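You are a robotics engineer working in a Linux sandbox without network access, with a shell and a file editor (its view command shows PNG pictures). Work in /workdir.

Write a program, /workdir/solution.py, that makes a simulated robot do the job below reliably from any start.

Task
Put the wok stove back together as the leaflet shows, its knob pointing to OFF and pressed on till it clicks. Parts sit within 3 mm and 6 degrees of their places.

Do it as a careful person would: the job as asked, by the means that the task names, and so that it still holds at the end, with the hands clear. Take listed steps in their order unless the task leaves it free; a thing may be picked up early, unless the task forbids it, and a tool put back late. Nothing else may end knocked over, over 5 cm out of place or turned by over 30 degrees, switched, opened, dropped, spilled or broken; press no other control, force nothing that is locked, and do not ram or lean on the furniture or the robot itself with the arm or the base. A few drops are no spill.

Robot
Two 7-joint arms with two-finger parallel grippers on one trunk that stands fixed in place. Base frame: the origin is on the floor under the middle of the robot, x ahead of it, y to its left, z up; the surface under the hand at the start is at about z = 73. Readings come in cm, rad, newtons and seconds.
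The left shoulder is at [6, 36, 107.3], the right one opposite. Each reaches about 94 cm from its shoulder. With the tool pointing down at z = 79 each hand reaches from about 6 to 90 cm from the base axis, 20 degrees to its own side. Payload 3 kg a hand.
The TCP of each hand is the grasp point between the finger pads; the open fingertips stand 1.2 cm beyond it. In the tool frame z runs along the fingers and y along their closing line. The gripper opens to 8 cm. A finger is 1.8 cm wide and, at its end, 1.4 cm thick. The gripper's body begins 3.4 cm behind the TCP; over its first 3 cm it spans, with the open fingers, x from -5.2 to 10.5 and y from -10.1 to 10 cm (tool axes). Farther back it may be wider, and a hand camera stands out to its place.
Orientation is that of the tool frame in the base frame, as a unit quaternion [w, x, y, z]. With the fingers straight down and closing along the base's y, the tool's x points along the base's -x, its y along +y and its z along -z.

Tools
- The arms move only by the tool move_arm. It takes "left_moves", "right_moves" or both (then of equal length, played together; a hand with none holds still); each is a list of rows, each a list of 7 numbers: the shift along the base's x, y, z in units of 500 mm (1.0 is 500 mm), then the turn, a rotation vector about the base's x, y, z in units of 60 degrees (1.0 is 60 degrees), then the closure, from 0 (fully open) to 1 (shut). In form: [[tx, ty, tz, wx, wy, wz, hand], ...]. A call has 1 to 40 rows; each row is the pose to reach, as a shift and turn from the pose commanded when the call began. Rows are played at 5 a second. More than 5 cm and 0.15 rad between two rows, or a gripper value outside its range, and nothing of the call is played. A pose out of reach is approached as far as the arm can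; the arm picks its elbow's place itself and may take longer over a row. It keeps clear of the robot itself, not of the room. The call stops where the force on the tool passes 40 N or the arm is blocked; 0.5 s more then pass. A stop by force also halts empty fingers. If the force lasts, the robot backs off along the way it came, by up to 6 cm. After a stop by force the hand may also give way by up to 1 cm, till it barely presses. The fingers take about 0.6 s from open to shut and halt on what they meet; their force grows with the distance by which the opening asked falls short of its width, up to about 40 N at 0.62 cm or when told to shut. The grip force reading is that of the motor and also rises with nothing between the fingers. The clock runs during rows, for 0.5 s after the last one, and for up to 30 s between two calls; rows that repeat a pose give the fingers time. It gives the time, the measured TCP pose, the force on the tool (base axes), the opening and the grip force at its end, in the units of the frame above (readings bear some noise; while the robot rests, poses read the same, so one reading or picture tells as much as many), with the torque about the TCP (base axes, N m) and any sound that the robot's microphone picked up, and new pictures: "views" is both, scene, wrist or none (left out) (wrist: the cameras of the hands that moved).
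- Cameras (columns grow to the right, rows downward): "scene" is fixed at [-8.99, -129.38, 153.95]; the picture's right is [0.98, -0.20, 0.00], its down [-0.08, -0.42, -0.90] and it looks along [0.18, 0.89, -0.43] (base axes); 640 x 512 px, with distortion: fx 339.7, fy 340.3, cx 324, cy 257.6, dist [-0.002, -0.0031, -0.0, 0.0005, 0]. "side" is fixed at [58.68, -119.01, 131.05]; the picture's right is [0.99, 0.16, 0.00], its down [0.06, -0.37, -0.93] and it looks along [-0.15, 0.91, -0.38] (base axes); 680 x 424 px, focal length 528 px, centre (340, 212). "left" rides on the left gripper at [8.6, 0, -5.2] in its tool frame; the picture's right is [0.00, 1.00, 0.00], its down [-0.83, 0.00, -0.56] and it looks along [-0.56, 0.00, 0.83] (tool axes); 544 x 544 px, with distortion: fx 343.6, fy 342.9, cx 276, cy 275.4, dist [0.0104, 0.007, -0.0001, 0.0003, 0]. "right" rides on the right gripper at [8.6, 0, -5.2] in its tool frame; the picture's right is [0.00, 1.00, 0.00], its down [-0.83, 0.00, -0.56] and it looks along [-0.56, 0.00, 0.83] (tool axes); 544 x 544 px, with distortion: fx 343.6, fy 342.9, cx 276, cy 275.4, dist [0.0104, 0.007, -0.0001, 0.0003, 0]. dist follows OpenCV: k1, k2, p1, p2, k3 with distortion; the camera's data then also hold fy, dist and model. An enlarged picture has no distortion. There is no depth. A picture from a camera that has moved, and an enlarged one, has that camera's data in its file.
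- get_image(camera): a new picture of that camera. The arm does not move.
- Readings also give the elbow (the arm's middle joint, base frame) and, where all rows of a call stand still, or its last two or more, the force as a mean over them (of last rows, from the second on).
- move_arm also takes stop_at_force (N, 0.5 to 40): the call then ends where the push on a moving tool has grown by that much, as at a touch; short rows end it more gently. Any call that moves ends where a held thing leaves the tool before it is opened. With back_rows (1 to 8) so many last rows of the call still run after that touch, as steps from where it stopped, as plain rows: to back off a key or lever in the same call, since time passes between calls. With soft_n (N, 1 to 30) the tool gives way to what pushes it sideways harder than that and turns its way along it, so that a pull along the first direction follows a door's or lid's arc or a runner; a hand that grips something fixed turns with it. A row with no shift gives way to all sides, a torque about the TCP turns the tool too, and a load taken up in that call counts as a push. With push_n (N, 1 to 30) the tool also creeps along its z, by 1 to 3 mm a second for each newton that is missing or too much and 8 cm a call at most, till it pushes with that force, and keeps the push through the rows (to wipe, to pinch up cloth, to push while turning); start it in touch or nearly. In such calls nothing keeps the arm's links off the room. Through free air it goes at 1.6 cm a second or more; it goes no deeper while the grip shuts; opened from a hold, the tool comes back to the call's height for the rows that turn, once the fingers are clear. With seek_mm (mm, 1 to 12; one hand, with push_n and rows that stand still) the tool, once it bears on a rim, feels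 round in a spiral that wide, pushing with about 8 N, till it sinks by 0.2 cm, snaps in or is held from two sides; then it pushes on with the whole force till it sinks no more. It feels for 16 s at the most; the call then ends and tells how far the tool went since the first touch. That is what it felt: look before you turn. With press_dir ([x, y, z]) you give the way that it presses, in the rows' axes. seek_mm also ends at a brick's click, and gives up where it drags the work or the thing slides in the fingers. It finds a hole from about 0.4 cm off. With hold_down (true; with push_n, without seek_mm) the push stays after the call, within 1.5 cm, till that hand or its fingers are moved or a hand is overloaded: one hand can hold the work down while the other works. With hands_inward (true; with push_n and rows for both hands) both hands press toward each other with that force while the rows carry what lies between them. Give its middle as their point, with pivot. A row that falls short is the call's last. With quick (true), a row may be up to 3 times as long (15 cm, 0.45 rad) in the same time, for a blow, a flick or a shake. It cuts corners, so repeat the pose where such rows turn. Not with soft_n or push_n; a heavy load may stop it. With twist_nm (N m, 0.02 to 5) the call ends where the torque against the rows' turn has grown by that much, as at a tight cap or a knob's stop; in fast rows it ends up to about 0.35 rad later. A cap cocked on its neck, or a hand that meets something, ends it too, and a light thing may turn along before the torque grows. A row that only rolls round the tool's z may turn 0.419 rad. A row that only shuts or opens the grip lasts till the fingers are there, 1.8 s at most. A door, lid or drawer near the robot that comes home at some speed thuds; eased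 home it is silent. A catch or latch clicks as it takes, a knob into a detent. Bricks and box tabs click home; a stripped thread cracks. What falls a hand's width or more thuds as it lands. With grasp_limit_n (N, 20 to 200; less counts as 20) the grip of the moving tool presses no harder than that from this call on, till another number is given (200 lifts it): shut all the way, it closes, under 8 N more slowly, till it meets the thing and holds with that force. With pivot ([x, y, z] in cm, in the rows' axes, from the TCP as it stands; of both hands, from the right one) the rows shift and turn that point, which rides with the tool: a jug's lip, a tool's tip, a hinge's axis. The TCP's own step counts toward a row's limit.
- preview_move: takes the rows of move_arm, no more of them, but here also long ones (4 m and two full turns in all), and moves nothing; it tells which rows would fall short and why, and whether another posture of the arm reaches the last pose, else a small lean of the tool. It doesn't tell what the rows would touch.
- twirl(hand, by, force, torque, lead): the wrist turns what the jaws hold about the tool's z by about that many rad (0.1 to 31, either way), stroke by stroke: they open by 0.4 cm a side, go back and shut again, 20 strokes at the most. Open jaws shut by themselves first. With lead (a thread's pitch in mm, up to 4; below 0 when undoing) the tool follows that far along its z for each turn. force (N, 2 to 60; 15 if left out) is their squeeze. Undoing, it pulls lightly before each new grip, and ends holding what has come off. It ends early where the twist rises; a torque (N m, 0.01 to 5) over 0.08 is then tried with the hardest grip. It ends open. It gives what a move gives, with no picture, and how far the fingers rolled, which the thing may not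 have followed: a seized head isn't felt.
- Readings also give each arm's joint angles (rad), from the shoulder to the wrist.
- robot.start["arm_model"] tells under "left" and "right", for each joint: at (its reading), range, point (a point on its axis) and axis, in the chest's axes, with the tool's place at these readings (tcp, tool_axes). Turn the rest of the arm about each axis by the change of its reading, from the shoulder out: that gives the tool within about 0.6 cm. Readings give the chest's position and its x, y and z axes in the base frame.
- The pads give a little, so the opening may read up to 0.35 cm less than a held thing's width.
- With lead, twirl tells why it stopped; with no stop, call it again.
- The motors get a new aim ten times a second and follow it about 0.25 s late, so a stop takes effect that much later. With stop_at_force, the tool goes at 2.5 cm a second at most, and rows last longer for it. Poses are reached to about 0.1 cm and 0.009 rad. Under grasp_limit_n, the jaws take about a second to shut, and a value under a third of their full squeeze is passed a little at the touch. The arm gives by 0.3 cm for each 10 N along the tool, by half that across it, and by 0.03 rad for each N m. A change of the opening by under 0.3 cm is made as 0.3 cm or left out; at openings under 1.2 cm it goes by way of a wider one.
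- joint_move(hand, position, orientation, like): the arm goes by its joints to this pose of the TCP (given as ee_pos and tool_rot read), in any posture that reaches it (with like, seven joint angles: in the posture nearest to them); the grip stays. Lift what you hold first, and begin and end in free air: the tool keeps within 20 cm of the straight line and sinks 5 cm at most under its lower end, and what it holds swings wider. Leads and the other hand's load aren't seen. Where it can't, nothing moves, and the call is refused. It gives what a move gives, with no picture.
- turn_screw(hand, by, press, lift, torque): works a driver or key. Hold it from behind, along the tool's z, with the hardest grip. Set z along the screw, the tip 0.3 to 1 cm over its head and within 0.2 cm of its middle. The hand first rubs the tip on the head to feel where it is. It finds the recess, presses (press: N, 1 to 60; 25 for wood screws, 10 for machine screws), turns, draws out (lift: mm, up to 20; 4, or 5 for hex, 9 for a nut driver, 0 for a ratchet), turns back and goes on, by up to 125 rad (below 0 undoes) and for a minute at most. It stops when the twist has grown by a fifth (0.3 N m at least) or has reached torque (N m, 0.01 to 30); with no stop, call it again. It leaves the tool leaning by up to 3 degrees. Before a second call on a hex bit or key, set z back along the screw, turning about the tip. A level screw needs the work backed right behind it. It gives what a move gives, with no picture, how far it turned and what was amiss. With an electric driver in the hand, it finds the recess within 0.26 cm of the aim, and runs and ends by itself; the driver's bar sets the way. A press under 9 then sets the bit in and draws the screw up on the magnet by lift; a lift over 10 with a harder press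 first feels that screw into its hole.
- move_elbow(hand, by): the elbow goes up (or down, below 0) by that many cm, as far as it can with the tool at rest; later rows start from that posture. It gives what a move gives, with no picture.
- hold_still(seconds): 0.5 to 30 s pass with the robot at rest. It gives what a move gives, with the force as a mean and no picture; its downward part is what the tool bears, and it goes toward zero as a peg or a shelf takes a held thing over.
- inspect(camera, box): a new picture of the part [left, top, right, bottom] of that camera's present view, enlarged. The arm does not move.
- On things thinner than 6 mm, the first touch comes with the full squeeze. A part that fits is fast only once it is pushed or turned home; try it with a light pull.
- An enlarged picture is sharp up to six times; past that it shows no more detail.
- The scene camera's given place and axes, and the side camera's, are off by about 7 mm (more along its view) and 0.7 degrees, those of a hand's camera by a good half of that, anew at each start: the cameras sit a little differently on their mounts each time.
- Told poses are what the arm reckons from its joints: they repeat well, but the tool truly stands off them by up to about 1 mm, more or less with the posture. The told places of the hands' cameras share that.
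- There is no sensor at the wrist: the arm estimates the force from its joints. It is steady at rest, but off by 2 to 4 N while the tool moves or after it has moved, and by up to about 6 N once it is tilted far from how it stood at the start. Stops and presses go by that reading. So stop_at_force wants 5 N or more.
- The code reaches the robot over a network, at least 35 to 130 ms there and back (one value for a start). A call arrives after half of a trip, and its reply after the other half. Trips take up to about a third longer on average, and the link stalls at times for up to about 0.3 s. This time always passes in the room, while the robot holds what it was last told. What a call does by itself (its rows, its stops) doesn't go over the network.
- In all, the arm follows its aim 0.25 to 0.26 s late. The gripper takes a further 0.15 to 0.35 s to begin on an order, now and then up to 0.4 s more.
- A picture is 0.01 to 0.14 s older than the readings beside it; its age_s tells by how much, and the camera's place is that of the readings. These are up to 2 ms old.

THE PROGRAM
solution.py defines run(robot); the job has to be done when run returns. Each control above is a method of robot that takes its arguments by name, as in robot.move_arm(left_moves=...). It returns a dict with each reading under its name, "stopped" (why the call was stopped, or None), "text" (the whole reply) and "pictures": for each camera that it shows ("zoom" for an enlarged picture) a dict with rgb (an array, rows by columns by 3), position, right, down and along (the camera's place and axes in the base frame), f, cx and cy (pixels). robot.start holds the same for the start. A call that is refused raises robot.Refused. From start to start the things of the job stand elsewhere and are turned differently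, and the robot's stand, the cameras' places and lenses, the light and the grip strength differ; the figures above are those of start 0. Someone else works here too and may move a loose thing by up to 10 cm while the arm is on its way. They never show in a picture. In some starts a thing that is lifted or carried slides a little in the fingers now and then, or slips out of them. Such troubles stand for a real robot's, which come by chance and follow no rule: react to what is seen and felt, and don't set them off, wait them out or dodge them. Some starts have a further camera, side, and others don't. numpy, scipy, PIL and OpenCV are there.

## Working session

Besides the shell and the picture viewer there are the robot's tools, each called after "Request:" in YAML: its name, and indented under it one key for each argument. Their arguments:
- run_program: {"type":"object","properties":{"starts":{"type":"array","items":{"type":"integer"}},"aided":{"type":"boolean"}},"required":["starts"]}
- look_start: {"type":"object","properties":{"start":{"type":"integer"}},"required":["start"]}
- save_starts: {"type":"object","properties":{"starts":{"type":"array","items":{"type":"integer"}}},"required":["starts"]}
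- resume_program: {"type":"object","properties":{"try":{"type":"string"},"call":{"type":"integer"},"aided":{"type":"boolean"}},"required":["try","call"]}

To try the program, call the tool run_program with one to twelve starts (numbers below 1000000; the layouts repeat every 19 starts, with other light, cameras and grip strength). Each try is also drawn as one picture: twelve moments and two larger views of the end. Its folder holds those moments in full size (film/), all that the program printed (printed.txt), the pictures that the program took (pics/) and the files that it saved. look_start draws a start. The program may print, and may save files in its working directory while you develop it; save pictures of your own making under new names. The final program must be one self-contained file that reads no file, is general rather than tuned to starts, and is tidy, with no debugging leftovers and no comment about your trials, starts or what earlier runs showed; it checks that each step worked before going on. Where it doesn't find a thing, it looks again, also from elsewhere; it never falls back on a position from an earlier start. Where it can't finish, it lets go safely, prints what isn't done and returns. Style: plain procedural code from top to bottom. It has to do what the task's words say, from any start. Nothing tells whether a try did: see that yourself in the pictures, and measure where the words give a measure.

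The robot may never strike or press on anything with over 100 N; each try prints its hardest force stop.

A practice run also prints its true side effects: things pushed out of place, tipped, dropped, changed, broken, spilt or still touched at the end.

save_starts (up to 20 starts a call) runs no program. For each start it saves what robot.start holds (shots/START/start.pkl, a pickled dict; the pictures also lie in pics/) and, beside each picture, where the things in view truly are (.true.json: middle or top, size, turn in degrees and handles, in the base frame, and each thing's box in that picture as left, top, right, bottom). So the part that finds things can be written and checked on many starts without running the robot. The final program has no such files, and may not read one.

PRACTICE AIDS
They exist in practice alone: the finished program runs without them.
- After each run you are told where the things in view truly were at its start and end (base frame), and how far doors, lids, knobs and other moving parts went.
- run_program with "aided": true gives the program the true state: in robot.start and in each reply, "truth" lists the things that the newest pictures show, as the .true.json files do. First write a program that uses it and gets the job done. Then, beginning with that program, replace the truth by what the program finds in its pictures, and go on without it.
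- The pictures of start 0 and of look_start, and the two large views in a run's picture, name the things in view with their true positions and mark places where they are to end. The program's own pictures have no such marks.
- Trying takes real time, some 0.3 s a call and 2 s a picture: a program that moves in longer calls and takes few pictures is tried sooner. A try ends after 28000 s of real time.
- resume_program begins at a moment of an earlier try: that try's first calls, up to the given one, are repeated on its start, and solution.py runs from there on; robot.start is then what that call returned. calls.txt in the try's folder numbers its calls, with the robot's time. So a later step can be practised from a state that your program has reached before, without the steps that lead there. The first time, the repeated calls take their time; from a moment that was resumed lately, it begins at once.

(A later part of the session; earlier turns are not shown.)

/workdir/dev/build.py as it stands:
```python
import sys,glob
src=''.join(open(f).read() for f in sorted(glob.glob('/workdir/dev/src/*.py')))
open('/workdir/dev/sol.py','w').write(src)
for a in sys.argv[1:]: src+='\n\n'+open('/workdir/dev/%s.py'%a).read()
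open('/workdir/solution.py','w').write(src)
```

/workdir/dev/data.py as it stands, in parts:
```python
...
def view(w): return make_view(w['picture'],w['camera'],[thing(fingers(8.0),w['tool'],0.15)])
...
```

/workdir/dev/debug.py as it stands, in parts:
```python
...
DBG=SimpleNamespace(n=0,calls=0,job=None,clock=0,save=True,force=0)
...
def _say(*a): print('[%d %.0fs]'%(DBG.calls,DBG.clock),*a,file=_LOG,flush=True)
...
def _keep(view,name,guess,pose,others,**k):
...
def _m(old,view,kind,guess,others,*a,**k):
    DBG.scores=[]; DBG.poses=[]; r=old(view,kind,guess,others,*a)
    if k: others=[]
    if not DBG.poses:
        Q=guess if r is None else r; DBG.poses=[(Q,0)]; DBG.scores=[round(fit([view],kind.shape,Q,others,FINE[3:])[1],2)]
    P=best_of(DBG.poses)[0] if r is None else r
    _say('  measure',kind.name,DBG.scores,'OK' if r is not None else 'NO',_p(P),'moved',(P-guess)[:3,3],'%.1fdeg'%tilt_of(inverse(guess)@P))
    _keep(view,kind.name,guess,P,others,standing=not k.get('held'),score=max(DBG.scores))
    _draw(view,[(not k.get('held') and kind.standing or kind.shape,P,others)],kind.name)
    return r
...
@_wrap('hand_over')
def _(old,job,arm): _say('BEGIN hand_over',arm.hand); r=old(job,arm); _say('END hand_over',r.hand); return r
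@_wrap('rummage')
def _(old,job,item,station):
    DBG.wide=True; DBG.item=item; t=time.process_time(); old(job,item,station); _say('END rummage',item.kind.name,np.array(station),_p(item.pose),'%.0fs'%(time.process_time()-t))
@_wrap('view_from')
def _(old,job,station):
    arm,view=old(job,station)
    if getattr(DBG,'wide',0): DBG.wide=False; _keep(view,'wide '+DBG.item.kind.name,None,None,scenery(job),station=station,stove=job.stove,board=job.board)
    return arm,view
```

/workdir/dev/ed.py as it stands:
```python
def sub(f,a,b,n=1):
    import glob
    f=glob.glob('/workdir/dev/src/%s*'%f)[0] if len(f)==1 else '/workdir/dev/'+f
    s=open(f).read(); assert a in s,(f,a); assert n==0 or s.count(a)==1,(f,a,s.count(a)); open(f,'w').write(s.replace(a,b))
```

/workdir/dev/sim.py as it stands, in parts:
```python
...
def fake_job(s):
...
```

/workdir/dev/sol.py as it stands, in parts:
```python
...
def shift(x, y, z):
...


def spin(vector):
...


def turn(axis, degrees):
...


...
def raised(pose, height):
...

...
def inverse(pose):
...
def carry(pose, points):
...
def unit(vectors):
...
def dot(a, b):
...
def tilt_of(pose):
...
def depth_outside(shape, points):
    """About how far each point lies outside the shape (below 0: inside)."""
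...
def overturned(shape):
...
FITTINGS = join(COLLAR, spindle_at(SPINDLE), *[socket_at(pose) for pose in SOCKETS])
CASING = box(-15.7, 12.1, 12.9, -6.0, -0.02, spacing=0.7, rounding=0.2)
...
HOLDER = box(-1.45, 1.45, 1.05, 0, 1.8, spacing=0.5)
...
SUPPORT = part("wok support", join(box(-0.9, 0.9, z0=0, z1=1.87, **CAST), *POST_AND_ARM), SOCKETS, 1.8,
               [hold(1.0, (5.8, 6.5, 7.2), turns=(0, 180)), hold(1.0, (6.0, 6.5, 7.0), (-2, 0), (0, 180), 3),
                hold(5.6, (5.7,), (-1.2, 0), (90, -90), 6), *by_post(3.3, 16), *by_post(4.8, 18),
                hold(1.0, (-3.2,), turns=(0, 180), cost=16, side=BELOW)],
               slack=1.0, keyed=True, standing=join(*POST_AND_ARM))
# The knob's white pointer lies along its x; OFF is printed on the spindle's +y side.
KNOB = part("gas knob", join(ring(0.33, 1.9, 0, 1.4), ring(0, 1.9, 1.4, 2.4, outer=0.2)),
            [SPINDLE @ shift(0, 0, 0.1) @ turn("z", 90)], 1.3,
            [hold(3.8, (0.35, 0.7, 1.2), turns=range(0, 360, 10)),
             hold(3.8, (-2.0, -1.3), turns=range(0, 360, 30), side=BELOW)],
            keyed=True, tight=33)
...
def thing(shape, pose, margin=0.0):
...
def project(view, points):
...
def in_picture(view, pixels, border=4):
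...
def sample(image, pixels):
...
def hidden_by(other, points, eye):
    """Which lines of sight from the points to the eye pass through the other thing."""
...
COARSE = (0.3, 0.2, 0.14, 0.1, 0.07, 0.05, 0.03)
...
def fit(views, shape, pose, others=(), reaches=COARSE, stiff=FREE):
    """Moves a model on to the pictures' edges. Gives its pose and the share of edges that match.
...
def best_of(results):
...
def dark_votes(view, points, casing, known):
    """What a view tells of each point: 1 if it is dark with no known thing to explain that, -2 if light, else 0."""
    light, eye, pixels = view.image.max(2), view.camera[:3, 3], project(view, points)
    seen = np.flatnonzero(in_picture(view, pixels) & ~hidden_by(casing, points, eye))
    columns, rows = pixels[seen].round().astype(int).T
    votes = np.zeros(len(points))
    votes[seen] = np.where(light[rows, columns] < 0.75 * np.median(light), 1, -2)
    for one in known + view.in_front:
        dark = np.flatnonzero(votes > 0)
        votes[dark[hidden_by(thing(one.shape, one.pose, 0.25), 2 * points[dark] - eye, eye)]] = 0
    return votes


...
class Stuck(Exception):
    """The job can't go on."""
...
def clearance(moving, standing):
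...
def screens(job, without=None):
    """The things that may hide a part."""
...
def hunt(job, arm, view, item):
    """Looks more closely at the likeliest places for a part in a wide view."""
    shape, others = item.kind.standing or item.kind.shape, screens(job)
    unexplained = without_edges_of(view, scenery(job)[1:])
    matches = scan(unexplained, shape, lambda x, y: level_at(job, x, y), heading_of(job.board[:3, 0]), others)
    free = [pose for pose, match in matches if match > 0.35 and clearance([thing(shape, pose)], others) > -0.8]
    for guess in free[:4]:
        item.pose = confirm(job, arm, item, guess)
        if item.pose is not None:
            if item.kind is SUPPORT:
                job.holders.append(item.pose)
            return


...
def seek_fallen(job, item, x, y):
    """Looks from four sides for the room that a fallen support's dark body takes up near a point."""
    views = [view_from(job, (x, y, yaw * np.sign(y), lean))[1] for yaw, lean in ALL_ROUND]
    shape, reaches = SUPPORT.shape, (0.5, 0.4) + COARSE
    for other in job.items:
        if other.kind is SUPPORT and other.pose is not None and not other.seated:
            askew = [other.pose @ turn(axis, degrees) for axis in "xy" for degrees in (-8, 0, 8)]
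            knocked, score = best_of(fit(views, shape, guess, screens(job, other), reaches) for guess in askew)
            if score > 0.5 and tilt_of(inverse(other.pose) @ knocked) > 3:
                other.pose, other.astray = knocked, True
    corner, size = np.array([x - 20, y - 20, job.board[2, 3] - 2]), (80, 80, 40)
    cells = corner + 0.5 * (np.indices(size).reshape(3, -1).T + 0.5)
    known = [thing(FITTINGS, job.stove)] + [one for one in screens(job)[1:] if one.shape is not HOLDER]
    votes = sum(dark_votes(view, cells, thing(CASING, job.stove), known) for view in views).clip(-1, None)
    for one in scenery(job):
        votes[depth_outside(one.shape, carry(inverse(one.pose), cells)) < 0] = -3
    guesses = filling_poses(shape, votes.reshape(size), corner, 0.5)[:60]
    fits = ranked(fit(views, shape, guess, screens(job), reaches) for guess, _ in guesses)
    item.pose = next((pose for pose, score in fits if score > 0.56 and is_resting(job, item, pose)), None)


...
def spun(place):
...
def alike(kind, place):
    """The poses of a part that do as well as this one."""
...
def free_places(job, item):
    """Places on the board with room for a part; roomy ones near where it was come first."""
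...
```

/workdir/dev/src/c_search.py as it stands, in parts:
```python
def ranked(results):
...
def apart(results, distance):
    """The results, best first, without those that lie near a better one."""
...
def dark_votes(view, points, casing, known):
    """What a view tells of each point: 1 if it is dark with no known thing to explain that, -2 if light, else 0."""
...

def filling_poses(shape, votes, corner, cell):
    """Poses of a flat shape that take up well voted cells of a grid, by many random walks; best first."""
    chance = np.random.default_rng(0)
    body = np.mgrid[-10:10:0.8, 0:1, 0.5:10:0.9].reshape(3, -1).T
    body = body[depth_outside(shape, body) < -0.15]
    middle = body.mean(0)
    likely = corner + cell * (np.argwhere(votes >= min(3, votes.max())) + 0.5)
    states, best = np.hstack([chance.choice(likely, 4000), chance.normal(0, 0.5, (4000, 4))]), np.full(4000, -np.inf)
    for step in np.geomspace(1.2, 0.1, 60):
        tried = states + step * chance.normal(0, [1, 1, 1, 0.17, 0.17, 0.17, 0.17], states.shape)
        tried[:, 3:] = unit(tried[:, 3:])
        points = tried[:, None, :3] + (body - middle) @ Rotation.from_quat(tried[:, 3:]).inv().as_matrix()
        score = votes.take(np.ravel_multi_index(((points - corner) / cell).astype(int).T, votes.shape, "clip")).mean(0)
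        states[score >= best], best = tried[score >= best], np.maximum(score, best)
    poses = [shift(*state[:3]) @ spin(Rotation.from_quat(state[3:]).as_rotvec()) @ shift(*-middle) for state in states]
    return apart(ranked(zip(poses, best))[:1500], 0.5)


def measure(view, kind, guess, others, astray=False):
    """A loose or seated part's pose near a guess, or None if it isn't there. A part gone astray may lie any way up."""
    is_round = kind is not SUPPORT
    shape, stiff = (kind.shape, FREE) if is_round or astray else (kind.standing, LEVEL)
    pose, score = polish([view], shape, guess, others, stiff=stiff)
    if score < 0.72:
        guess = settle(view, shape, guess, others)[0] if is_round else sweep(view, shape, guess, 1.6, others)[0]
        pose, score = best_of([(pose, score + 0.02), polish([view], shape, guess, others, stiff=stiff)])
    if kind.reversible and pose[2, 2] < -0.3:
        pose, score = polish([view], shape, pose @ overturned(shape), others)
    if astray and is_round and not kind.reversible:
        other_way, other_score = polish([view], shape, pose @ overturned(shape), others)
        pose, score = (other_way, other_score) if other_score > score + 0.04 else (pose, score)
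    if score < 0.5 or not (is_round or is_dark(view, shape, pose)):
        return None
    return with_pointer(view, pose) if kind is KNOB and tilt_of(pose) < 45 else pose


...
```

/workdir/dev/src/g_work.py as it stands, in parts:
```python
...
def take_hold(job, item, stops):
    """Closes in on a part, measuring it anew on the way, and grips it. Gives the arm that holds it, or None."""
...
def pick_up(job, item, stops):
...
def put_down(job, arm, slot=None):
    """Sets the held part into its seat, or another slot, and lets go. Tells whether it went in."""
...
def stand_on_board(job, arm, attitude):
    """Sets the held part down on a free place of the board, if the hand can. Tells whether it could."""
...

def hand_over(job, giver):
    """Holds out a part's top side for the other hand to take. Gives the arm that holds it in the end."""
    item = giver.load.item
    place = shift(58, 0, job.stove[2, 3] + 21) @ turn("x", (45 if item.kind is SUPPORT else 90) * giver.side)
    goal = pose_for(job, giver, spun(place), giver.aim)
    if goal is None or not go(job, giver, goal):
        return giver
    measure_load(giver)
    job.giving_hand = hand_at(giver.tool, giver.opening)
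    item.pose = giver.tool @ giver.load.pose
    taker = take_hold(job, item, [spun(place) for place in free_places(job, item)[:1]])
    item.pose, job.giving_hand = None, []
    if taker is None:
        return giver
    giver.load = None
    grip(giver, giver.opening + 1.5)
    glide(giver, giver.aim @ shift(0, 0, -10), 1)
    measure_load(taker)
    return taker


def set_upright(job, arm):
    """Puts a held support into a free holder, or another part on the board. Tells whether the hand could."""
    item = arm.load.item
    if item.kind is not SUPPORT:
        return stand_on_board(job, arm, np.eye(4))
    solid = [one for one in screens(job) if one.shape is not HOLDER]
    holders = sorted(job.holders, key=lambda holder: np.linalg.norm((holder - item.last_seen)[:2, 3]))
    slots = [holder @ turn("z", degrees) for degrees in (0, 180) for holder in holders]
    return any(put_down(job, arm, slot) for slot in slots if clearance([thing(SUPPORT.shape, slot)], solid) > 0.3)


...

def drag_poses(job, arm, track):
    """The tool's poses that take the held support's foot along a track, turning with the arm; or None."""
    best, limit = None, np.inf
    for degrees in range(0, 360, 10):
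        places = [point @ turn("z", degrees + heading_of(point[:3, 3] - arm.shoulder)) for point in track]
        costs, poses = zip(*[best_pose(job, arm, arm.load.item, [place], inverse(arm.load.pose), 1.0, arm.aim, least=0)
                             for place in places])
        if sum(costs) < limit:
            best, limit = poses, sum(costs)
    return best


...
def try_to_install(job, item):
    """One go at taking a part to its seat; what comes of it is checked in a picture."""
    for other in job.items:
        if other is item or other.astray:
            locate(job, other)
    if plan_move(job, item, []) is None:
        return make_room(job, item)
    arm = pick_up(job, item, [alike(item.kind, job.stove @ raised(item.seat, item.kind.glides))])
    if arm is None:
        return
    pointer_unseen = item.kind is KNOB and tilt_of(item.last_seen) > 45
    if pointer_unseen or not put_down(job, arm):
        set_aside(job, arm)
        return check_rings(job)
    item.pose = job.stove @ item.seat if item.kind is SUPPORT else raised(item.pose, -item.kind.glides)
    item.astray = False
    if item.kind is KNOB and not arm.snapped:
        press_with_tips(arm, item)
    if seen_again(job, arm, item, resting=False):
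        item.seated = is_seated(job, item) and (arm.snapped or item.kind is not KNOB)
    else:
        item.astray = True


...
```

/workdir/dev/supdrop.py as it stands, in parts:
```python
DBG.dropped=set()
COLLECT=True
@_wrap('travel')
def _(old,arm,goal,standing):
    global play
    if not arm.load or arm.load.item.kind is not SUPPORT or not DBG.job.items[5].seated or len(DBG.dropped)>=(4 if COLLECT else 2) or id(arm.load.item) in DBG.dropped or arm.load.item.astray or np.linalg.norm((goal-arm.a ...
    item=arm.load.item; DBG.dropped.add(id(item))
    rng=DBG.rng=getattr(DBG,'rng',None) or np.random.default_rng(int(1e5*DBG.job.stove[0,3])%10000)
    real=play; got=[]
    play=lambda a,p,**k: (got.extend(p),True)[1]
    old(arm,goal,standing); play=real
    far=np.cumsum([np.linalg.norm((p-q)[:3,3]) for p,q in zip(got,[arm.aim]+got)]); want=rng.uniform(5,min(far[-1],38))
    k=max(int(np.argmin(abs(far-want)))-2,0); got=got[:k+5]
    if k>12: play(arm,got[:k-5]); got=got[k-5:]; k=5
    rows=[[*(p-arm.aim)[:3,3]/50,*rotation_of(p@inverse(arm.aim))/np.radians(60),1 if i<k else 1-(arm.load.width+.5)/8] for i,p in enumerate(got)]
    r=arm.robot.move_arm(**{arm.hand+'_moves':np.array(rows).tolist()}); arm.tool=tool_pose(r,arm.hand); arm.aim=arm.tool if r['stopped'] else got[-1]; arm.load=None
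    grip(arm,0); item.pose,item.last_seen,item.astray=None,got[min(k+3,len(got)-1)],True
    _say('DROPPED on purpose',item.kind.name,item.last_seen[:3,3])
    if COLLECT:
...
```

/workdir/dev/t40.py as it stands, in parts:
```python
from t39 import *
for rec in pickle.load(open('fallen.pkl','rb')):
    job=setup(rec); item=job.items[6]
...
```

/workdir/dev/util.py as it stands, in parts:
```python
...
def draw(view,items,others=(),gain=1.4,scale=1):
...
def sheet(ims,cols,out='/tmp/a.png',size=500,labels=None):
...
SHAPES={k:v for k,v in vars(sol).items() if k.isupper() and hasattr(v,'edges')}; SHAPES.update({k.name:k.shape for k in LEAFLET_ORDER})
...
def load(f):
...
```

```bash
cd /workdir/dev; python3 - <<'E'
from ed import sub
sub('g','def hand_over(job, giver):','def hand_over(job, giver, stops):')
sub('g','taker = take_hold(job, item, [spun(place) for place in free_places(job, item)[:1]])','taker = take_hold(job, item, stops)')
s=open('src/g_work.py').read(); a=s.index('def set_upright'); b=s.index('def drag_poses')
open('src/g_work.py','w').write(s[:a]+'''def free_holders(job, item):
    """The empty holders, either way round, nearest to a support's last place first."""
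    solid = [one for one in screens(job) if one.shape is not HOLDER]
    holders = [holder for holder in job.holders if clearance([thing(SUPPORT.shape, holder)], solid) > 0.3]
    holders.sort(key=lambda holder: np.linalg.norm((holder - item.last_seen)[:2, 3]))
    return [holder @ turn("z", degrees) for degrees in (0, 180) for holder in holders]


def set_aside(job, arm):
    """Puts the held part where it can be taken anew: a support into a holder, else upright on the board if it can."""
    item = arm.load.item
    if item.kind is SUPPORT and any(put_down(job, arm, slot) for slot in free_holders(job, item)):
        return
    if not stand_on_board(job, arm, np.eye(4)):
        arm = hand_over(job, arm, [spun(place) for place in free_places(job, item)[:1]])
        lying = [raised(turn("x", degrees), 0.5) for degrees in (90, -90)]
        attitudes = [np.eye(4)] + (lying if item.kind is SUPPORT else [overturned(item.kind.shape)])
        if not any(stand_on_board(job, arm, attitude) for attitude in attitudes):
            raise Stuck(f"there is no way to set the {item.kind.name} down")


'''+s[b:])
sub('g','''    arm = pick_up(job, item, [alike(item.kind, job.stove @ raised(item.seat, item.kind.glides))])
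    if arm is None:
        return
''','''    stops = [alike(item.kind, job.stove @ raised(item.seat, item.kind.glides))]
    arm = pick_up(job, item, stops)
    if arm is None:
        return
    held_low_down = item.kind is SUPPORT and inverse(arm.load.pose)[2, 3] < 5.5
    if held_low_down:
        arm = hand_over(job, arm, stops)
''')
sub('debug.py','''def _(old,job,arm): _say('BEGIN hand_over',arm.hand); r=old(job,arm);''','''def _(old,job,arm,stops): _say('BEGIN hand_over',arm.hand); r=old(job,arm,stops);''')
sub('debug.py','''def _(old,job,item,station):
    DBG.wide=True; DBG.item=item; t=time.process_time(); old(job,item,station); _say(''','''def _(old,job,item,*station):
    DBG.wide=True; DBG.item=item; t=time.process_time(); old(job,item,*station); DBG.wide=False; _say(''')
sub('debug.py',"DBG.wide=False; _keep(view,'wide ","_keep(view,'wide ")
sub('debug.py',"[(not k.get('held') and kind.standing or kind.shape,P,others)]","[(kind.shape,P,others)]")
sub('supdrop.py','COLLECT=True','COLLECT=False')
sub('supdrop.py','(4 if COLLECT else 2)','4')
sub('supdrop.py','(got.extend(p),True)[1]','(got or got.extend(p),True)[1]')
sub('supdrop.py','old(arm,goal,standing); play=real','aim=arm.aim; old(arm,goal,standing); play=real; arm.aim=aim')
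sub('supdrop.py',"want=rng.uniform(5,min(far[-1],38))","want=rng.uniform(min(14,far[-1]),min(far[-1],45))")
sub('supdrop.py',"or arm.load.item.astray or","or arm.load.item.astray or DBG.job.giving_hand or")
E
python3 build.py debug supdrop
```

```text
(no output)
```

Request:
run_program:
  starts: [104]

```text
start 104: the program ran to its end; ended at 967 s after 454 calls; force stops 0; side effects: none; picture: runs/054_start104/film.png
truly, at the start (base frame, cm): drip pan middle [73.2, 37.6, 75.0], turned 14.0 degrees; burner base middle [77.8, -12.5, 76.5], turned -90.0 degrees; flame ring middle [76.0, -27.4, 74.9], turned -4.0 degrees; ring cap middle [63.8, -25.5, 74.9], turned -90.0 degrees; burner crown middle [66.3, -12.5, 75.5], turned -90.0 degrees; centre cap middle [52.5, -10.4, 75.0], turned -32.0 degrees; wok support middle [58.6, 44.0, 78.8], turned 0.0 degrees; wok support middle [58.6, 38.5, 78.8], turned 0.0 degrees; wok support middle [58.6, 33.0, 78.8], turned 0.0 degrees; wok support middle [58.6, 27.5, 78.8], turned 0.0 degrees; gas knob middle [45.3, -18.6, 74.2], turned -124.0 degrees; wok stove middle [67.9, 8.0, 78.6], turned -90.0 degrees; blue draining board middle [67.3, 8.0, 74.5], turned -90.0 degrees; stove leaflet middle [94.3, -22.0, 86.3], turned -90.0 degrees
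truly, at the end (base frame, cm): drip pan middle [69.1, 8.1, 82.0], turned 20.0 degrees; burner base middle [69.1, 8.0, 83.6], turned -90.0 degrees; flame ring middle [69.2, 8.0, 84.3], turned -4.0 degrees; ring cap middle [69.2, 8.0, 85.0], turned -90.0 degrees; burner crown middle [69.1, 7.9, 85.5], turned -90.0 degrees; centre cap middle [69.1, 8.0, 86.9], turned -32.0 degrees; wok support middle [58.6, 44.0, 78.8], turned 0.0 degrees; wok support middle [60.0, 26.1, 75.9], turned -16.0 degrees; wok support middle [58.6, 33.0, 78.8], turned 0.0 degrees; wok support middle [58.6, 27.5, 78.8], turned -1.0 degrees; gas knob middle [45.3, -18.6, 74.2], turned -124.0 degrees; green tray middle [42.3, -68.5, 74.5], turned -90.0 degrees
Not done: the wok support was not found. Still to go on: wok support, wok support, wok support, wok support, gas knob.
```

```bash
cd /workdir/dev; grep -A14 "on purpose" ../runs/054*/log.txt | cut -c1-150; grep "END rumm" ../runs/054*/log.txt | cut -c1-120; python3 - <<'E'
from util import *
ims=[]
for f in sorted(glob.glob('../runs/054*/*wide*'))[:4]:
    w=load(f); l=w.view.image.max(2); im=draw(w.view,[(o.shape,o.pose) for o in w.others if o.shape is SUPPORT.shape],w.others[2:])
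    ims.append(im[170:400,160:390].copy())
sheet(ims,4,size=400)
E
```

```text
[291 484s] DROPPED on purpose wok support [67.67 17.25 97.89]
[300 502s] END rummage wok support [67.67 17.25] None 13s
[300 502s] survey (66, 22, 0, -15)
[304 522s]   measure wok support [0.48, 0.4] NO [68.64 20.58 74.14] t3.4 h0.1 moved [-0.39 -0.35 -0.1 ] 3.4deg
[305 522s]   measure wok support [0.49, 0.41] NO [71.94 20.59 74.2 ] t1.0 h0.1 moved [ 0.04 -0.34 -0.05] 1.0deg
[305 522s] missing ['wok support']
[305 522s] survey (80, 12, -170, -35)
[309 531s]   measure wok support [0.27, 0.31] NO [ 90.69 -13.31  72.31] t1.9 h1.3 moved [ 0.33  0.23 -0.73] 1.9deg
[310 531s]   measure wok support [0.68, 0.57] OK [63.23 25.23 75.74] t22.7 h-15.8 moved [-0.12  0.11  1.5 ] 22.7deg
[310 531s] missing ['wok support']
[310 531s] survey (64, -1, 0, -15)
[316 547s]   measure wok support [0.14, 0.2] NO [ 51.27 -27.29  73.17] t5.6 h-1.6 moved [0.77 0.99 0.13] 5.6deg
[316 547s] missing ['wok support']
[316 547s] survey (72, 45, -60, -15)
[320 559s] missing ['wok support']
[300 502s] END rummage wok support [67.67 17.25] None 13s
[356 628s] END rummage wok support [67.67 17.25] None 13s
[365 661s] END rummage wok support [66 22] None 13s
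[374 693s] END rummage wok support [80 12] None 13s
[385 731s] END rummage wok support [64 -1] None 13s
[395 766s] END rummage wok support [72 45] None 13s
[404 798s] END rummage wok support [48 38] None 12s
[413 829s] END rummage wok support [42  1] None 10s
[424 863s] END rummage wok support [ 80 -12] None 10s
[433 892s] END rummage wok support [ 66 -22] None 9s
[442 921s] END rummage wok support [ 48 -38] None 7s
[451 948s] END rummage wok support [ 72 -45] None 9s
```

View /tmp/a.png

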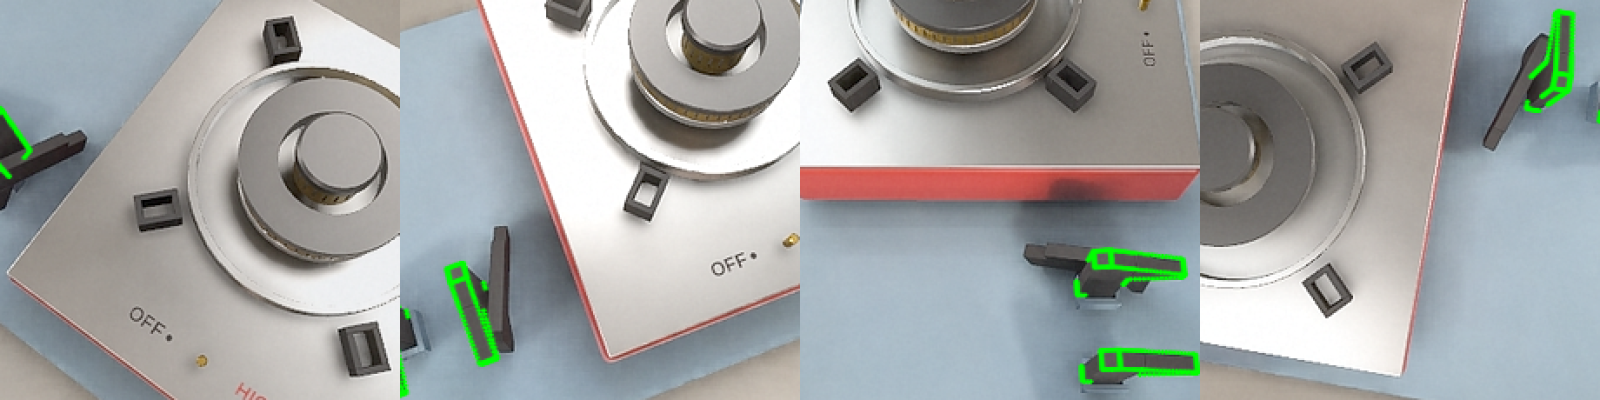

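```bash
cd /workdir/dev; python3 - <<'E'
from ed import sub
s=open('src/c_search.py').read(); a=s.index('def filling_poses'); b=s.index('def measure(view')
open('src/c_search.py','w').write(s[:a]+'''def filling_poses(views, votes, corner, cell):
    """Poses in which a support would gather most votes from the views' grids, by many random walks; best first."""
    chance = np.random.default_rng(0)
    body = np.mgrid[-3.6:1.5:0.8, 0:1, 0.5:9:0.9].reshape(3, -1).T
    body = body[depth_outside(SUPPORT.shape, body) < -0.15]
    middle, eyes = body.mean(0), np.array([view.camera[:3, 3] for view in views])
    likely = corner + cell * (np.argwhere(votes.sum(3) >= min(3, votes.sum(3).max())) + 0.5)
    states, best = np.hstack([chance.choice(likely, 4000), chance.normal(0, 0.5, (4000, 4))]), np.full(4000, -np.inf)
    for step in np.geomspace(1.2, 0.1, 60):
        tried = states + step * chance.normal(0, [1, 1, 1, 0.17, 0.17, 0.17, 0.17], states.shape)
        tried[:, 3:] = unit(tried[:, 3:])
        places, axes = tried[:, None, :3], Rotation.from_quat(tried[:, 3:]).as_matrix()
        cells = (places + (body - middle) @ axes.transpose(0, 2, 1) - corner) / cell
        gathered = votes[tuple(cells.astype(int).clip(0, np.array(votes.shape[:3]) - 1).T)].mean(0)
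        score = dot(gathered, abs(unit(eyes - places) @ axes) @ SUPPORT_AREAS)
        states[score >= best], best = tried[score >= best], np.maximum(score, best)
    poses = [shift(*state[:3]) @ spin(Rotation.from_quat(state[3:]).as_rotvec()) @ shift(*-middle) for state in states]
    return apart(ranked(zip(poses, best))[:1500], 0.5)


'''+s[b:])
sub('a','''# The knob's white''','''SUPPORT_AREAS = (9, 26, 6)  # Of its outline, seen along x, y and z.
# The knob's white''')
sub('e','''votes = sum(dark_votes(view, cells, thing(CASING, job.stove), known) for view in views).clip(-1, None)''','''votes = np.stack([dark_votes(view, cells, thing(CASING, job.stove), known) for view in views], 1)''')
sub('e','< 0] = -3','< 0] = -1')
sub('e','filling_poses(shape, votes.reshape(size), corner, 0.5)','filling_poses(views, votes.reshape(*size, -1), corner, 0.5)')
sub('e','''            if item.kind is SUPPORT:
                job.holders''','''            if item.kind is SUPPORT and not item.astray:
                job.holders''')
E
python3 build.py; cat > t41.py <<'E'
from sim import *
def cases():
    for d in sorted(glob.glob('../runs/05[023]*')):
        known=[]
        for k in range(1,5):
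            fs=sorted(glob.glob(d+'/*fall%d.pkl'%k))
            if fs: yield int(d.split('start')[1]),k,fs,known
    for d in sorted(glob.glob('../runs/05[4-9]*')):
        fs=sorted(glob.glob(d+'/*wide_wok*.pkl'))
        for k in range(0,min(len(fs),20),4): yield int(d.split('start')[1]),d[8:11]+'/%d'%(k//4),fs[k:k+4],[]
real=sol.ranked
for s,k,fs,known in cases():
    if len(sys.argv)>1 and not any(a in '%s %s'%(s,k) for a in sys.argv[1:]): continue
    ws=[load(f) for f in fs]; w=ws[0]
    job=fake_job(s%19); job.stove,job.board=w.stove,w.board
    for it in job.items[:6]: it.seated=True
    job.holders=[o.pose for o in w.others if o.shape is HOLDER]
    sup=[o.pose for o in w.others if o.shape is SUPPORT.shape and o.pose[2,3]>0]+known
    item=job.items[6]; item.pose=None; item.astray=True
    for it,p in zip(job.items[7:10],sup+[None]*3): it.pose=p
    job.items[10].pose=[o.pose for o in w.others if o.shape is KNOB.shape][0]
    it_=iter(ws); sol.view_from=lambda j,st:(None,next(it_).view)
    last=[]
    def rk(r): last[:]=list(r); return real(last)
    sol.ranked=rk
    t=time.time(); seek_fallen(job,item,*w.station[:2]); sc=[r[1] for r in last]
    print(s,k,'%.0fs'%(time.time()-t),None if item.pose is None else '%s t%.0f'%(carry(item.pose,[-1.2,0,4.6]).round(1),tilt_of(item.pose)),'best %.2f at'%max(sc),[i for i,v in enumerate(sc) if v>max(sc)-0.03][:6],flush=True)
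    if item.pose is not None: known.append(item.pose)
E
OMP_NUM_THREADS=1 python3 t41.py
```

```text
109 1 9s [61.8 22.2 74.8] t90 best 0.76 at [0, 1, 2, 3, 4, 8]
126 1 9s [58.5 17.4 78.9] t1 best 0.74 at [1, 2, 4, 5, 7, 9]
126 2 10s [66.6 15.5 74.8] t91 best 0.78 at [1, 2, 4, 8, 17, 37]
126 3 8s None best 0.69 at [30]
126 4 9s [58.3 23.4 78.8] t9 best 0.73 at [0, 1, 3, 4, 6, 10]
104 1 10s [68.7 27.2 74.8] t90 best 0.79 at [0, 1, 2, 3, 4, 11]
104 2 10s [56.7 33.7 76.6] t78 best 0.79 at [0, 1, 2, 3, 8, 26]
104 3 10s [58.6 23.2 78.3] t30 best 0.76 at [0, 1, 4, 6, 8, 21]
104 4 10s None best 0.56 at [34, 38]
110 1 9s [64.8 12.7 78.5] t25 best 0.71 at [0, 1, 4, 8, 10, 19]
110 2 9s [64.9 14.2 78.4] t33 best 0.73 at [3]
110 3 10s [58.6 28.9 78.8] t5 best 0.74 at [0, 1, 5, 6, 7, 8]
110 4 10s None best 0.38 at [9, 24, 37, 43, 59]
115 1 9s [63.6 22.4 78.7] t0 best 0.75 at [0, 3, 5, 6, 8, 9]
119 1 9s [67.1 21.2 79.1] t29 best 0.71 at [0, 1, 3, 4, 6, 9]
119 2 9s [82.3 12.6 85.9] t0 best 0.73 at [0, 1, 2, 3, 5, 9]
119 3 9s [65.5 29.7 75.5] t103 best 0.81 at [0, 1, 2, 3, 4, 5]
128 1 10s [73.  18.8 74.6] t91 best 0.70 at [0, 1, 2, 3, 4, 5]
128 2 10s [68.2 24.1 74.5] t91 best 0.72 at [0, 1, 3, 5, 15]
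128 3 9s [58.7 15.8 78.7] t1 best 0.66 at [0, 1, 2, 3, 4, 5]
128 4 10s [41.4  9.1 73.3] t88 best 0.71 at [0, 1, 2, 3, 4, 5]
104 054/0 9s None best 0.42 at [25]
104 054/1 9s None best 0.38 at [1, 2, 3, 8, 19, 54]
104 054/2 9s None best 0.39 at [2, 9, 30]
104 054/3 8s None best 0.40 at [30, 34]
104 054/4 8s None best 0.41 at [5, 12]
```

```bash
cd /workdir/dev; cat > t42.py <<'E'
import sol
from sol import *
old=sol.filling_poses
def fp(views,votes,corner,cell):
    r=old(views,votes,corner,cell); print('  likely',(votes.sum(3)>=3).sum(),(votes.sum(3)>=2).sum(),[('%s %.0f'%(carry(p,[-1.2,0,4.6]).round(0),s)) for p,s in r[:60:8]])
    c=corner+cell*np.argwhere(votes.sum(3)>=3); from collections import Counter; print('  ',Counter(map(lambda a:tuple(int(x) for x in a),(c//5*5))).most_common(6))
    return r
sol.filling_poses=fp
exec(open('t41.py').read())
E
OMP_NUM_THREADS=1 python3 t42.py "126 3" "110 4" 054/0 054/1
```

```text
  likely 1469 1469 ['[66. 10. 76.] 111', '[68.  8. 76.] 111', '[68.  9. 76.] 111', '[67. 10. 76.] 111', '[66. 14. 76.] 110', '[69.  9. 76.] 110', '[67. 12. 76.] 110', '[67. 10. 76.] 109']
   [((65, 10, 75), 374), ((65, 15, 75), 202), ((55, 15, 80), 148), ((55, 15, 75), 112), ((65, 10, 70), 111), ((65, 15, 70), 98)]
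126 3 7s None best 0.55 at [50]
  likely 3194 3310 ['[64. 15. 75.] 111', '[63. 15. 77.] 108', '[64. 14. 78.] 107', '[66. 13. 77.] 105', '[63. 14. 78.] 104', '[64. 13. 79.] 103', '[66. 14. 77.] 102', '[65. 14. 77.] 101']
   [((60, 10, 75), 803), ((65, 10, 75), 580), ((60, 10, 80), 390), ((65, 10, 80), 185), ((60, 10, 70), 156), ((55, 15, 75), 145)]
110 4 7s None best 0.33 at [2, 6, 7, 18, 19, 23]
  likely 987 1103 ['[61. 24. 77.] 80', '[60. 24. 77.] 70', '[61. 24. 77.] 68', '[61. 24. 78.] 66', '[63. 21. 75.] 65', '[61. 24. 77.] 64', '[61. 24. 77.] 63', '[61. 24. 78.] 62']
   [((60, 20, 75), 455), ((60, 20, 70), 109), ((60, 25, 75), 93), ((55, 25, 75), 78), ((55, 20, 75), 71), ((60, 20, 80), 61)]
104 054/0 9s None best 0.42 at [25]
  likely 968 1079 ['[61. 24. 77.] 77', '[62. 22. 75.] 71', '[62. 24. 76.] 67', '[61. 24. 76.] 67', '[62. 22. 76.] 65', '[61. 21. 75.] 63', '[61. 23. 77.] 62', '[61. 24. 78.] 62']
   [((60, 20, 75), 458), ((60, 20, 70), 108), ((60, 25, 75), 91), ((55, 25, 75), 77), ((60, 20, 80), 60), ((55, 20, 75), 59)]
104 054/1 9s None best 0.38 at [1, 2, 3, 8, 19, 54]
```

```bash
cd /workdir/dev; python3 - <<'E'
from util import *
ims=[]
sets=[sorted(glob.glob('../runs/054*/*wide*'))[:4],sorted(glob.glob('../runs/052*/*fall3*')),sorted(glob.glob('../runs/053_start110/*fall4*'))]
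for fs in sets:
  for f in fs[1:]:
    w=load(f); I=w.view.image; l=I.max(2); r=l/np.median(l); sat=(l-I.min(2))/l
    c=project(w.view,np.array([w.station[0]-3,w.station[1]+(5 if '054' in f else -5),76.])).astype(int); sl=np.s_[max(c[1]-110,0):c[1]+110,max(c[0]-110,0):c[0]+110]
    ims.append(w.view.rgb[sl][::-1,::-1].copy())
    m=np.dstack([(r<0.75)*255,((r<0.75)&(sat<0.2))*255,((r<0.75)&(sat<0.12))*255]).astype(np.uint8); ims.append(m[sl][::-1,::-1].copy())
sheet(ims,6,size=300)
for f in sorted(glob.glob('../runs/05[023]*/*fall1.pkl'))[1::4]:
    w=load(f); I=w.view.image; o=[o for o in w.others if o.shape is SUPPORT.shape and o.pose[2,3]>0][0]
    px=sample(I,project(w.view,carry(o.pose,o.shape.edges[:,0]-0.3*o.shape.edges[:,2:].sum(1)))[None])[0]
    b=sample(I,project(w.view,carry(w.board,np.array([[x,y,0] for x in(-2,2,5) for y in (22,26,30)],float)))[None])[0]
    print(f[8:22],'sup',np.median(px,0),'max/med',np.percentile(px.max(1),[50,90])/np.median(I.max(2)),'board',np.median(b,0),'median',np.median(I,(0,1)))
E
```

```text
050_start109/v sup [0.4  0.39 0.38] max/med [0.59 1.01] board [0.62 0.65 0.66] median [0.67 0.65 0.61]
052_start126/v sup [0.47 0.47 0.47] max/med [0.61 0.65] board [0.7  0.77 0.83] median [0.74 0.77 0.77]
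053_start104/v sup [0.47 0.46 0.46] max/med [0.57 0.63] board [0.77 0.82 0.86] median [0.79 0.8  0.78]
053_start110/v sup [0.39 0.38 0.4 ] max/med [0.57 0.77] board [0.64 0.68 0.72] median [0.66 0.67 0.68]
053_start115/v sup [0.39 0.38 0.38] max/med [0.58 0.62] board [0.58 0.63 0.67] median [0.64 0.65 0.65]
053_start119/v sup [0.42 0.44 0.45] max/med [0.55 0.66] board [0.71 0.79 0.85] median [0.76 0.79 0.82]
053_start128/v sup [0.45 0.45 0.45] max/med [0.64 0.67] board [0.63 0.69 0.73] median [0.67 0.68 0.7 ]
```

View /tmp/a.png

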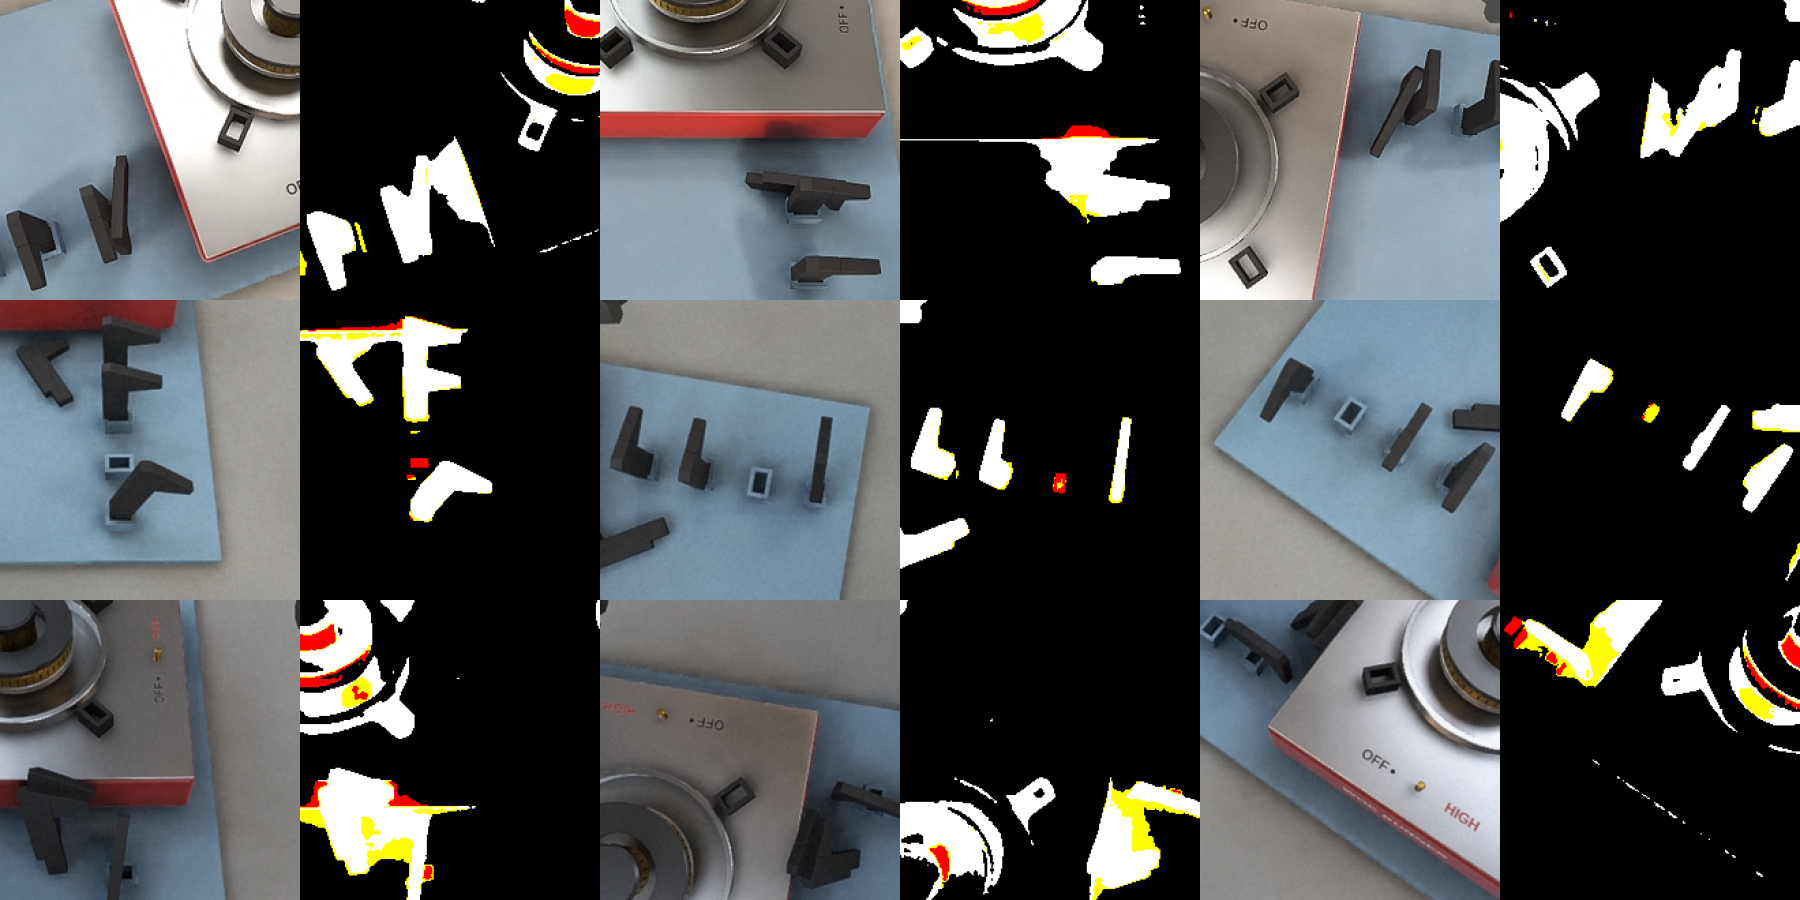

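```bash
cd /workdir/dev; python3 - <<'E'
from ed import sub
sub('c','''    body = np.mgrid[-3.6:1.5:0.8, 0:1, 0.5:9:0.9].reshape(3, -1).T
    body = body[depth_outside(SUPPORT.shape, body) < -0.15]
    middle, eyes = body.mean(0), np.array([view.camera[:3, 3] for view in views])
    likely = corner + cell * (np.argwhere(votes.sum(3) >= min(3, votes.sum(3).max())) + 0.5)
''','''    plane = np.mgrid[-5.2:3:0.8, 0:1, -1.3:11:0.9].reshape(3, -1).T
    depth = depth_outside(SUPPORT.shape, plane)
    body, rim = plane[depth < -0.15], plane[abs(depth - 0.7) < 0.35]
    weights = np.repeat([1 / len(body), -0.5 / len(rim)], [len(body), len(rim)])
    middle, eyes = body.mean(0), np.array([view.camera[:3, 3] for view in views])
    likely = corner + cell * (np.argwhere(votes.sum(3) >= min(2, votes.sum(3).max())) + 0.5)
''')
sub('c','(body - middle) @ axes','(np.vstack([body, rim]) - middle) @ axes')
sub('c','''        gathered = votes[tuple(cells.astype(int).clip(0, np.array(votes.shape[:3]) - 1).T)].mean(0)
''','''        gathered = np.tensordot(weights, votes[tuple(cells.astype(int).clip(0, np.array(votes.shape[:3]) - 1).T)], 1)
''')
sub('c','np.where(light[rows, columns] < 0.75 * np.median(light), 1, -2)','np.interp(light[rows, columns] / np.median(light), [0.64, 0.85], [1, -2])')
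E
python3 build.py; OMP_NUM_THREADS=1 python3 t41.py
```

```text
109 1 10s [61.8 22.2 74.8] t90 best 0.76 at [0, 1, 4, 10, 12, 23]
126 1 10s [58.5 17.4 78.9] t1 best 0.74 at [1, 2, 6, 12, 15, 18]
126 2 10s [66.6 15.5 74.8] t91 best 0.78 at [0, 1, 3, 6, 8]
126 3 9s [57.3 33.5 79.1] t21 best 0.75 at [0, 11, 31]
126 4 10s [58.3 23.4 78.8] t9 best 0.73 at [1, 4, 9, 10, 44]
104 1 10s [68.7 27.2 74.8] t90 best 0.79 at [0, 1, 2, 3, 4, 5]
104 2 9s None best 0.42 at [5, 29, 54]
104 3 9s [58.6 23.2 78.3] t30 best 0.76 at [10, 11, 20]
104 4 10s [56.7 33.7 76.6] t78 best 0.85 at [6]
110 1 9s None best 0.52 at [5]
110 2 9s None best 0.45 at [0, 2, 46]
110 3 8s None best 0.50 at [4]
110 4 7s None best 0.47 at [11, 12, 36]
115 1 8s [63.6 22.4 78.7] t0 best 0.75 at [11, 23, 25]
119 1 9s [67.1 21.2 79.1] t29 best 0.71 at [0, 4]
119 2 10s [82.3 12.6 85.9] t0 best 0.73 at [2, 3, 7]
119 3 10s [65.5 29.7 75.5] t103 best 0.81 at [0, 1, 2, 3, 4, 5]
128 1 10s [73.  18.8 74.6] t91 best 0.71 at [0, 1, 2, 3, 4, 5]
128 2 10s [68.2 24.1 74.5] t91 best 0.72 at [0, 1, 2, 3, 5, 6]
128 3 9s [68.2 24.1 74.6] t92 best 0.74 at [4]
128 4 10s [41.4  9.1 73.3] t88 best 0.71 at [0, 1, 2, 3, 4, 5]
104 054/0 9s None best 0.42 at [6, 13, 15, 22, 35, 44]
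104 054/1 9s None best 0.45 at [23]
104 054/2 9s [61.5 25.8 78.6] t54 best 0.56 at [56]
104 054/3 8s None best 0.42 at [9, 16, 17, 18, 20, 21]
104 054/4 9s None best 0.41 at [8, 23, 34, 35, 47]
```

```bash
cd /workdir/dev; cat > t43.py <<'E'
# cache: per case, per-view ratio grid, hidden mask, explained mask, solid mask, truth
from sim import *
TR={(109,1):(61.9,22.4,74.7),(126,1):(58.5,17.4,78.9),(126,2):(66.6,15.5,74.8),(126,3):(57.3,33.5,79.1),(126,4):(58.3,23.4,78.8),(104,1):(68.7,27.2,74.8),(104,2):(56.7,33.7,76.6),(104,3):(58.6,23.2,78.3),
(110,1):(64.8,12.7,78.5),(110,3):(58.6,28.9,78.8),(110,4):(60.1,17,76.2),(110,2):(64.9,14.2,78.4),(115,1):(63.6,22.4,78.7),(119,1):(67.1,21.2,79.1),(119,2):(82.3,12.6,85.9),(119,3):(65.5,29.7,75.5),(128,1):(73,18.8,74.6),(128,2):(68.2,24.1,74.5),(128,3):(58.7,15.8,78.7),(128,4):(41.4,9.1,73.3)}
src=open('t41.py').read(); exec(src[src.index('def cases'):src.index('real=')])
out=[]; rng=np.random.default_rng(0)
F={(r[0],r[1]):r[5][0] for r in pickle.load(open('fallen.pkl','rb'))}
for s,k,fs,known in cases():
    c=TR.get((s,k),(60,26.1,75.9) if isinstance(k,str) else None)
    if c is None: continue
    ws=[load(f) for f in fs]; w=ws[0]; views=[x.view for x in ws]
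    things=[o for o in w.others if o.pose[2,3]>0]+[thing(SUPPORT.shape,p) for p in known]
    if s==109:
        for o in things:
            if o.shape is SUPPORT.shape and abs(o.pose[1,3]-23)<1: o.pose=fit(views,o.shape,o.pose@turn('x',8),[p for p in things[2:] if p is not o],(0.5,0.4)+COARSE)[0]
    key=(s,k) if not isinstance(k,str) else '054'
    if key not in F:
        g=[shift(*c)@spin(r)@shift(1.2,0,-4.6) for r in Rotation.random(1500,0).as_rotvec()]
        g=[p for p in g if abs(clearance([thing(SUPPORT.shape,p)],things[1:2]))<0.8]
        F[key]=best_of(fit(views,SUPPORT.shape,p,things[2:],(0.7,0.5,0.4)+COARSE) for p in g[:250])[0]
    T,sc=fit(views,SUPPORT.shape,F[key],things[2:]); print(s,k,round(sc,2),carry(T,[-1.2,0,4.6]),flush=True); known.append(T)
    x,y=w.station[:2]; corner,size=np.array([x-20,y-20,w.board[2,3]-2]),(80,80,40); cells=corner+0.5*(np.indices(size).reshape(3,-1).T+0.5)
    R=[];H=[];X=[]
    for v in views:
        l=v.image.max(2); eye=v.camera[:3,3]; px=project(v,cells); ok=in_picture(v,px); r=np.ones(len(cells),'f2'); cc,rr=px[ok].round().astype(int).T; r[ok]=l[rr,cc]/np.median(l)
        hid=~ok
        for o in [thing(CASING,w.stove)]+v.in_front+[o for o in things if o.shape is HOLDER]: hid|=hidden_by(o,cells,eye)
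        ex=np.zeros(len(cells),bool); d=np.flatnonzero(r<0.8)
        for o in [thing(FITTINGS,w.stove)]+[o for o in things[3:] if o.shape is not HOLDER]: ex[d]|=hidden_by(thing(o.shape,o.pose,0.25),2*cells[d]-eye,eye)
        R.append(r);H.append(hid);X.append(ex)
    S=np.min([depth_outside(o.shape,carry(inverse(o.pose),cells)) for o in things],0)<0
    out.append(dict(name=(s,k),fs=fs,R=np.stack(R,1).reshape(*size,4),H=np.stack(H,1).reshape(*size,4),X=np.stack(X,1).reshape(*size,4),S=S.reshape(size),T=T,corner=corner,eyes=np.array([v.camera[:3,3] for v in views]),things=[(n,o.pose) for o in things for n,sh in SHAPES.items() if sh is o.shape]))
pickle.dump(out,open('/tmp/fall_cache.pkl','wb'))
E
OMP_NUM_THREADS=1 python3 t43.py | tail -9; grep -h "truly" /dev/null; ls -la /tmp/fall_cache.pkl
```

```text
128 1 0.7 [72.99 18.75 74.58]
128 2 0.72 [68.19 24.09 74.53]
128 3 0.66 [58.67 15.77 78.69]
128 4 0.7 [41.39  9.09 73.3 ]
104 054/0 0.56 [59.95 26.35 76.01]
104 054/1 0.54 [59.95 26.34 76.09]
104 054/2 0.63 [59.92 26.17 76.16]
104 054/3 0.53 [59.96 26.36 76.  ]
104 054/4 0.43 [59.71 26.2  76.24]
-rw-r--r-- 1 agent agent 108878716 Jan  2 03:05 /tmp/fall_cache.pkl
```

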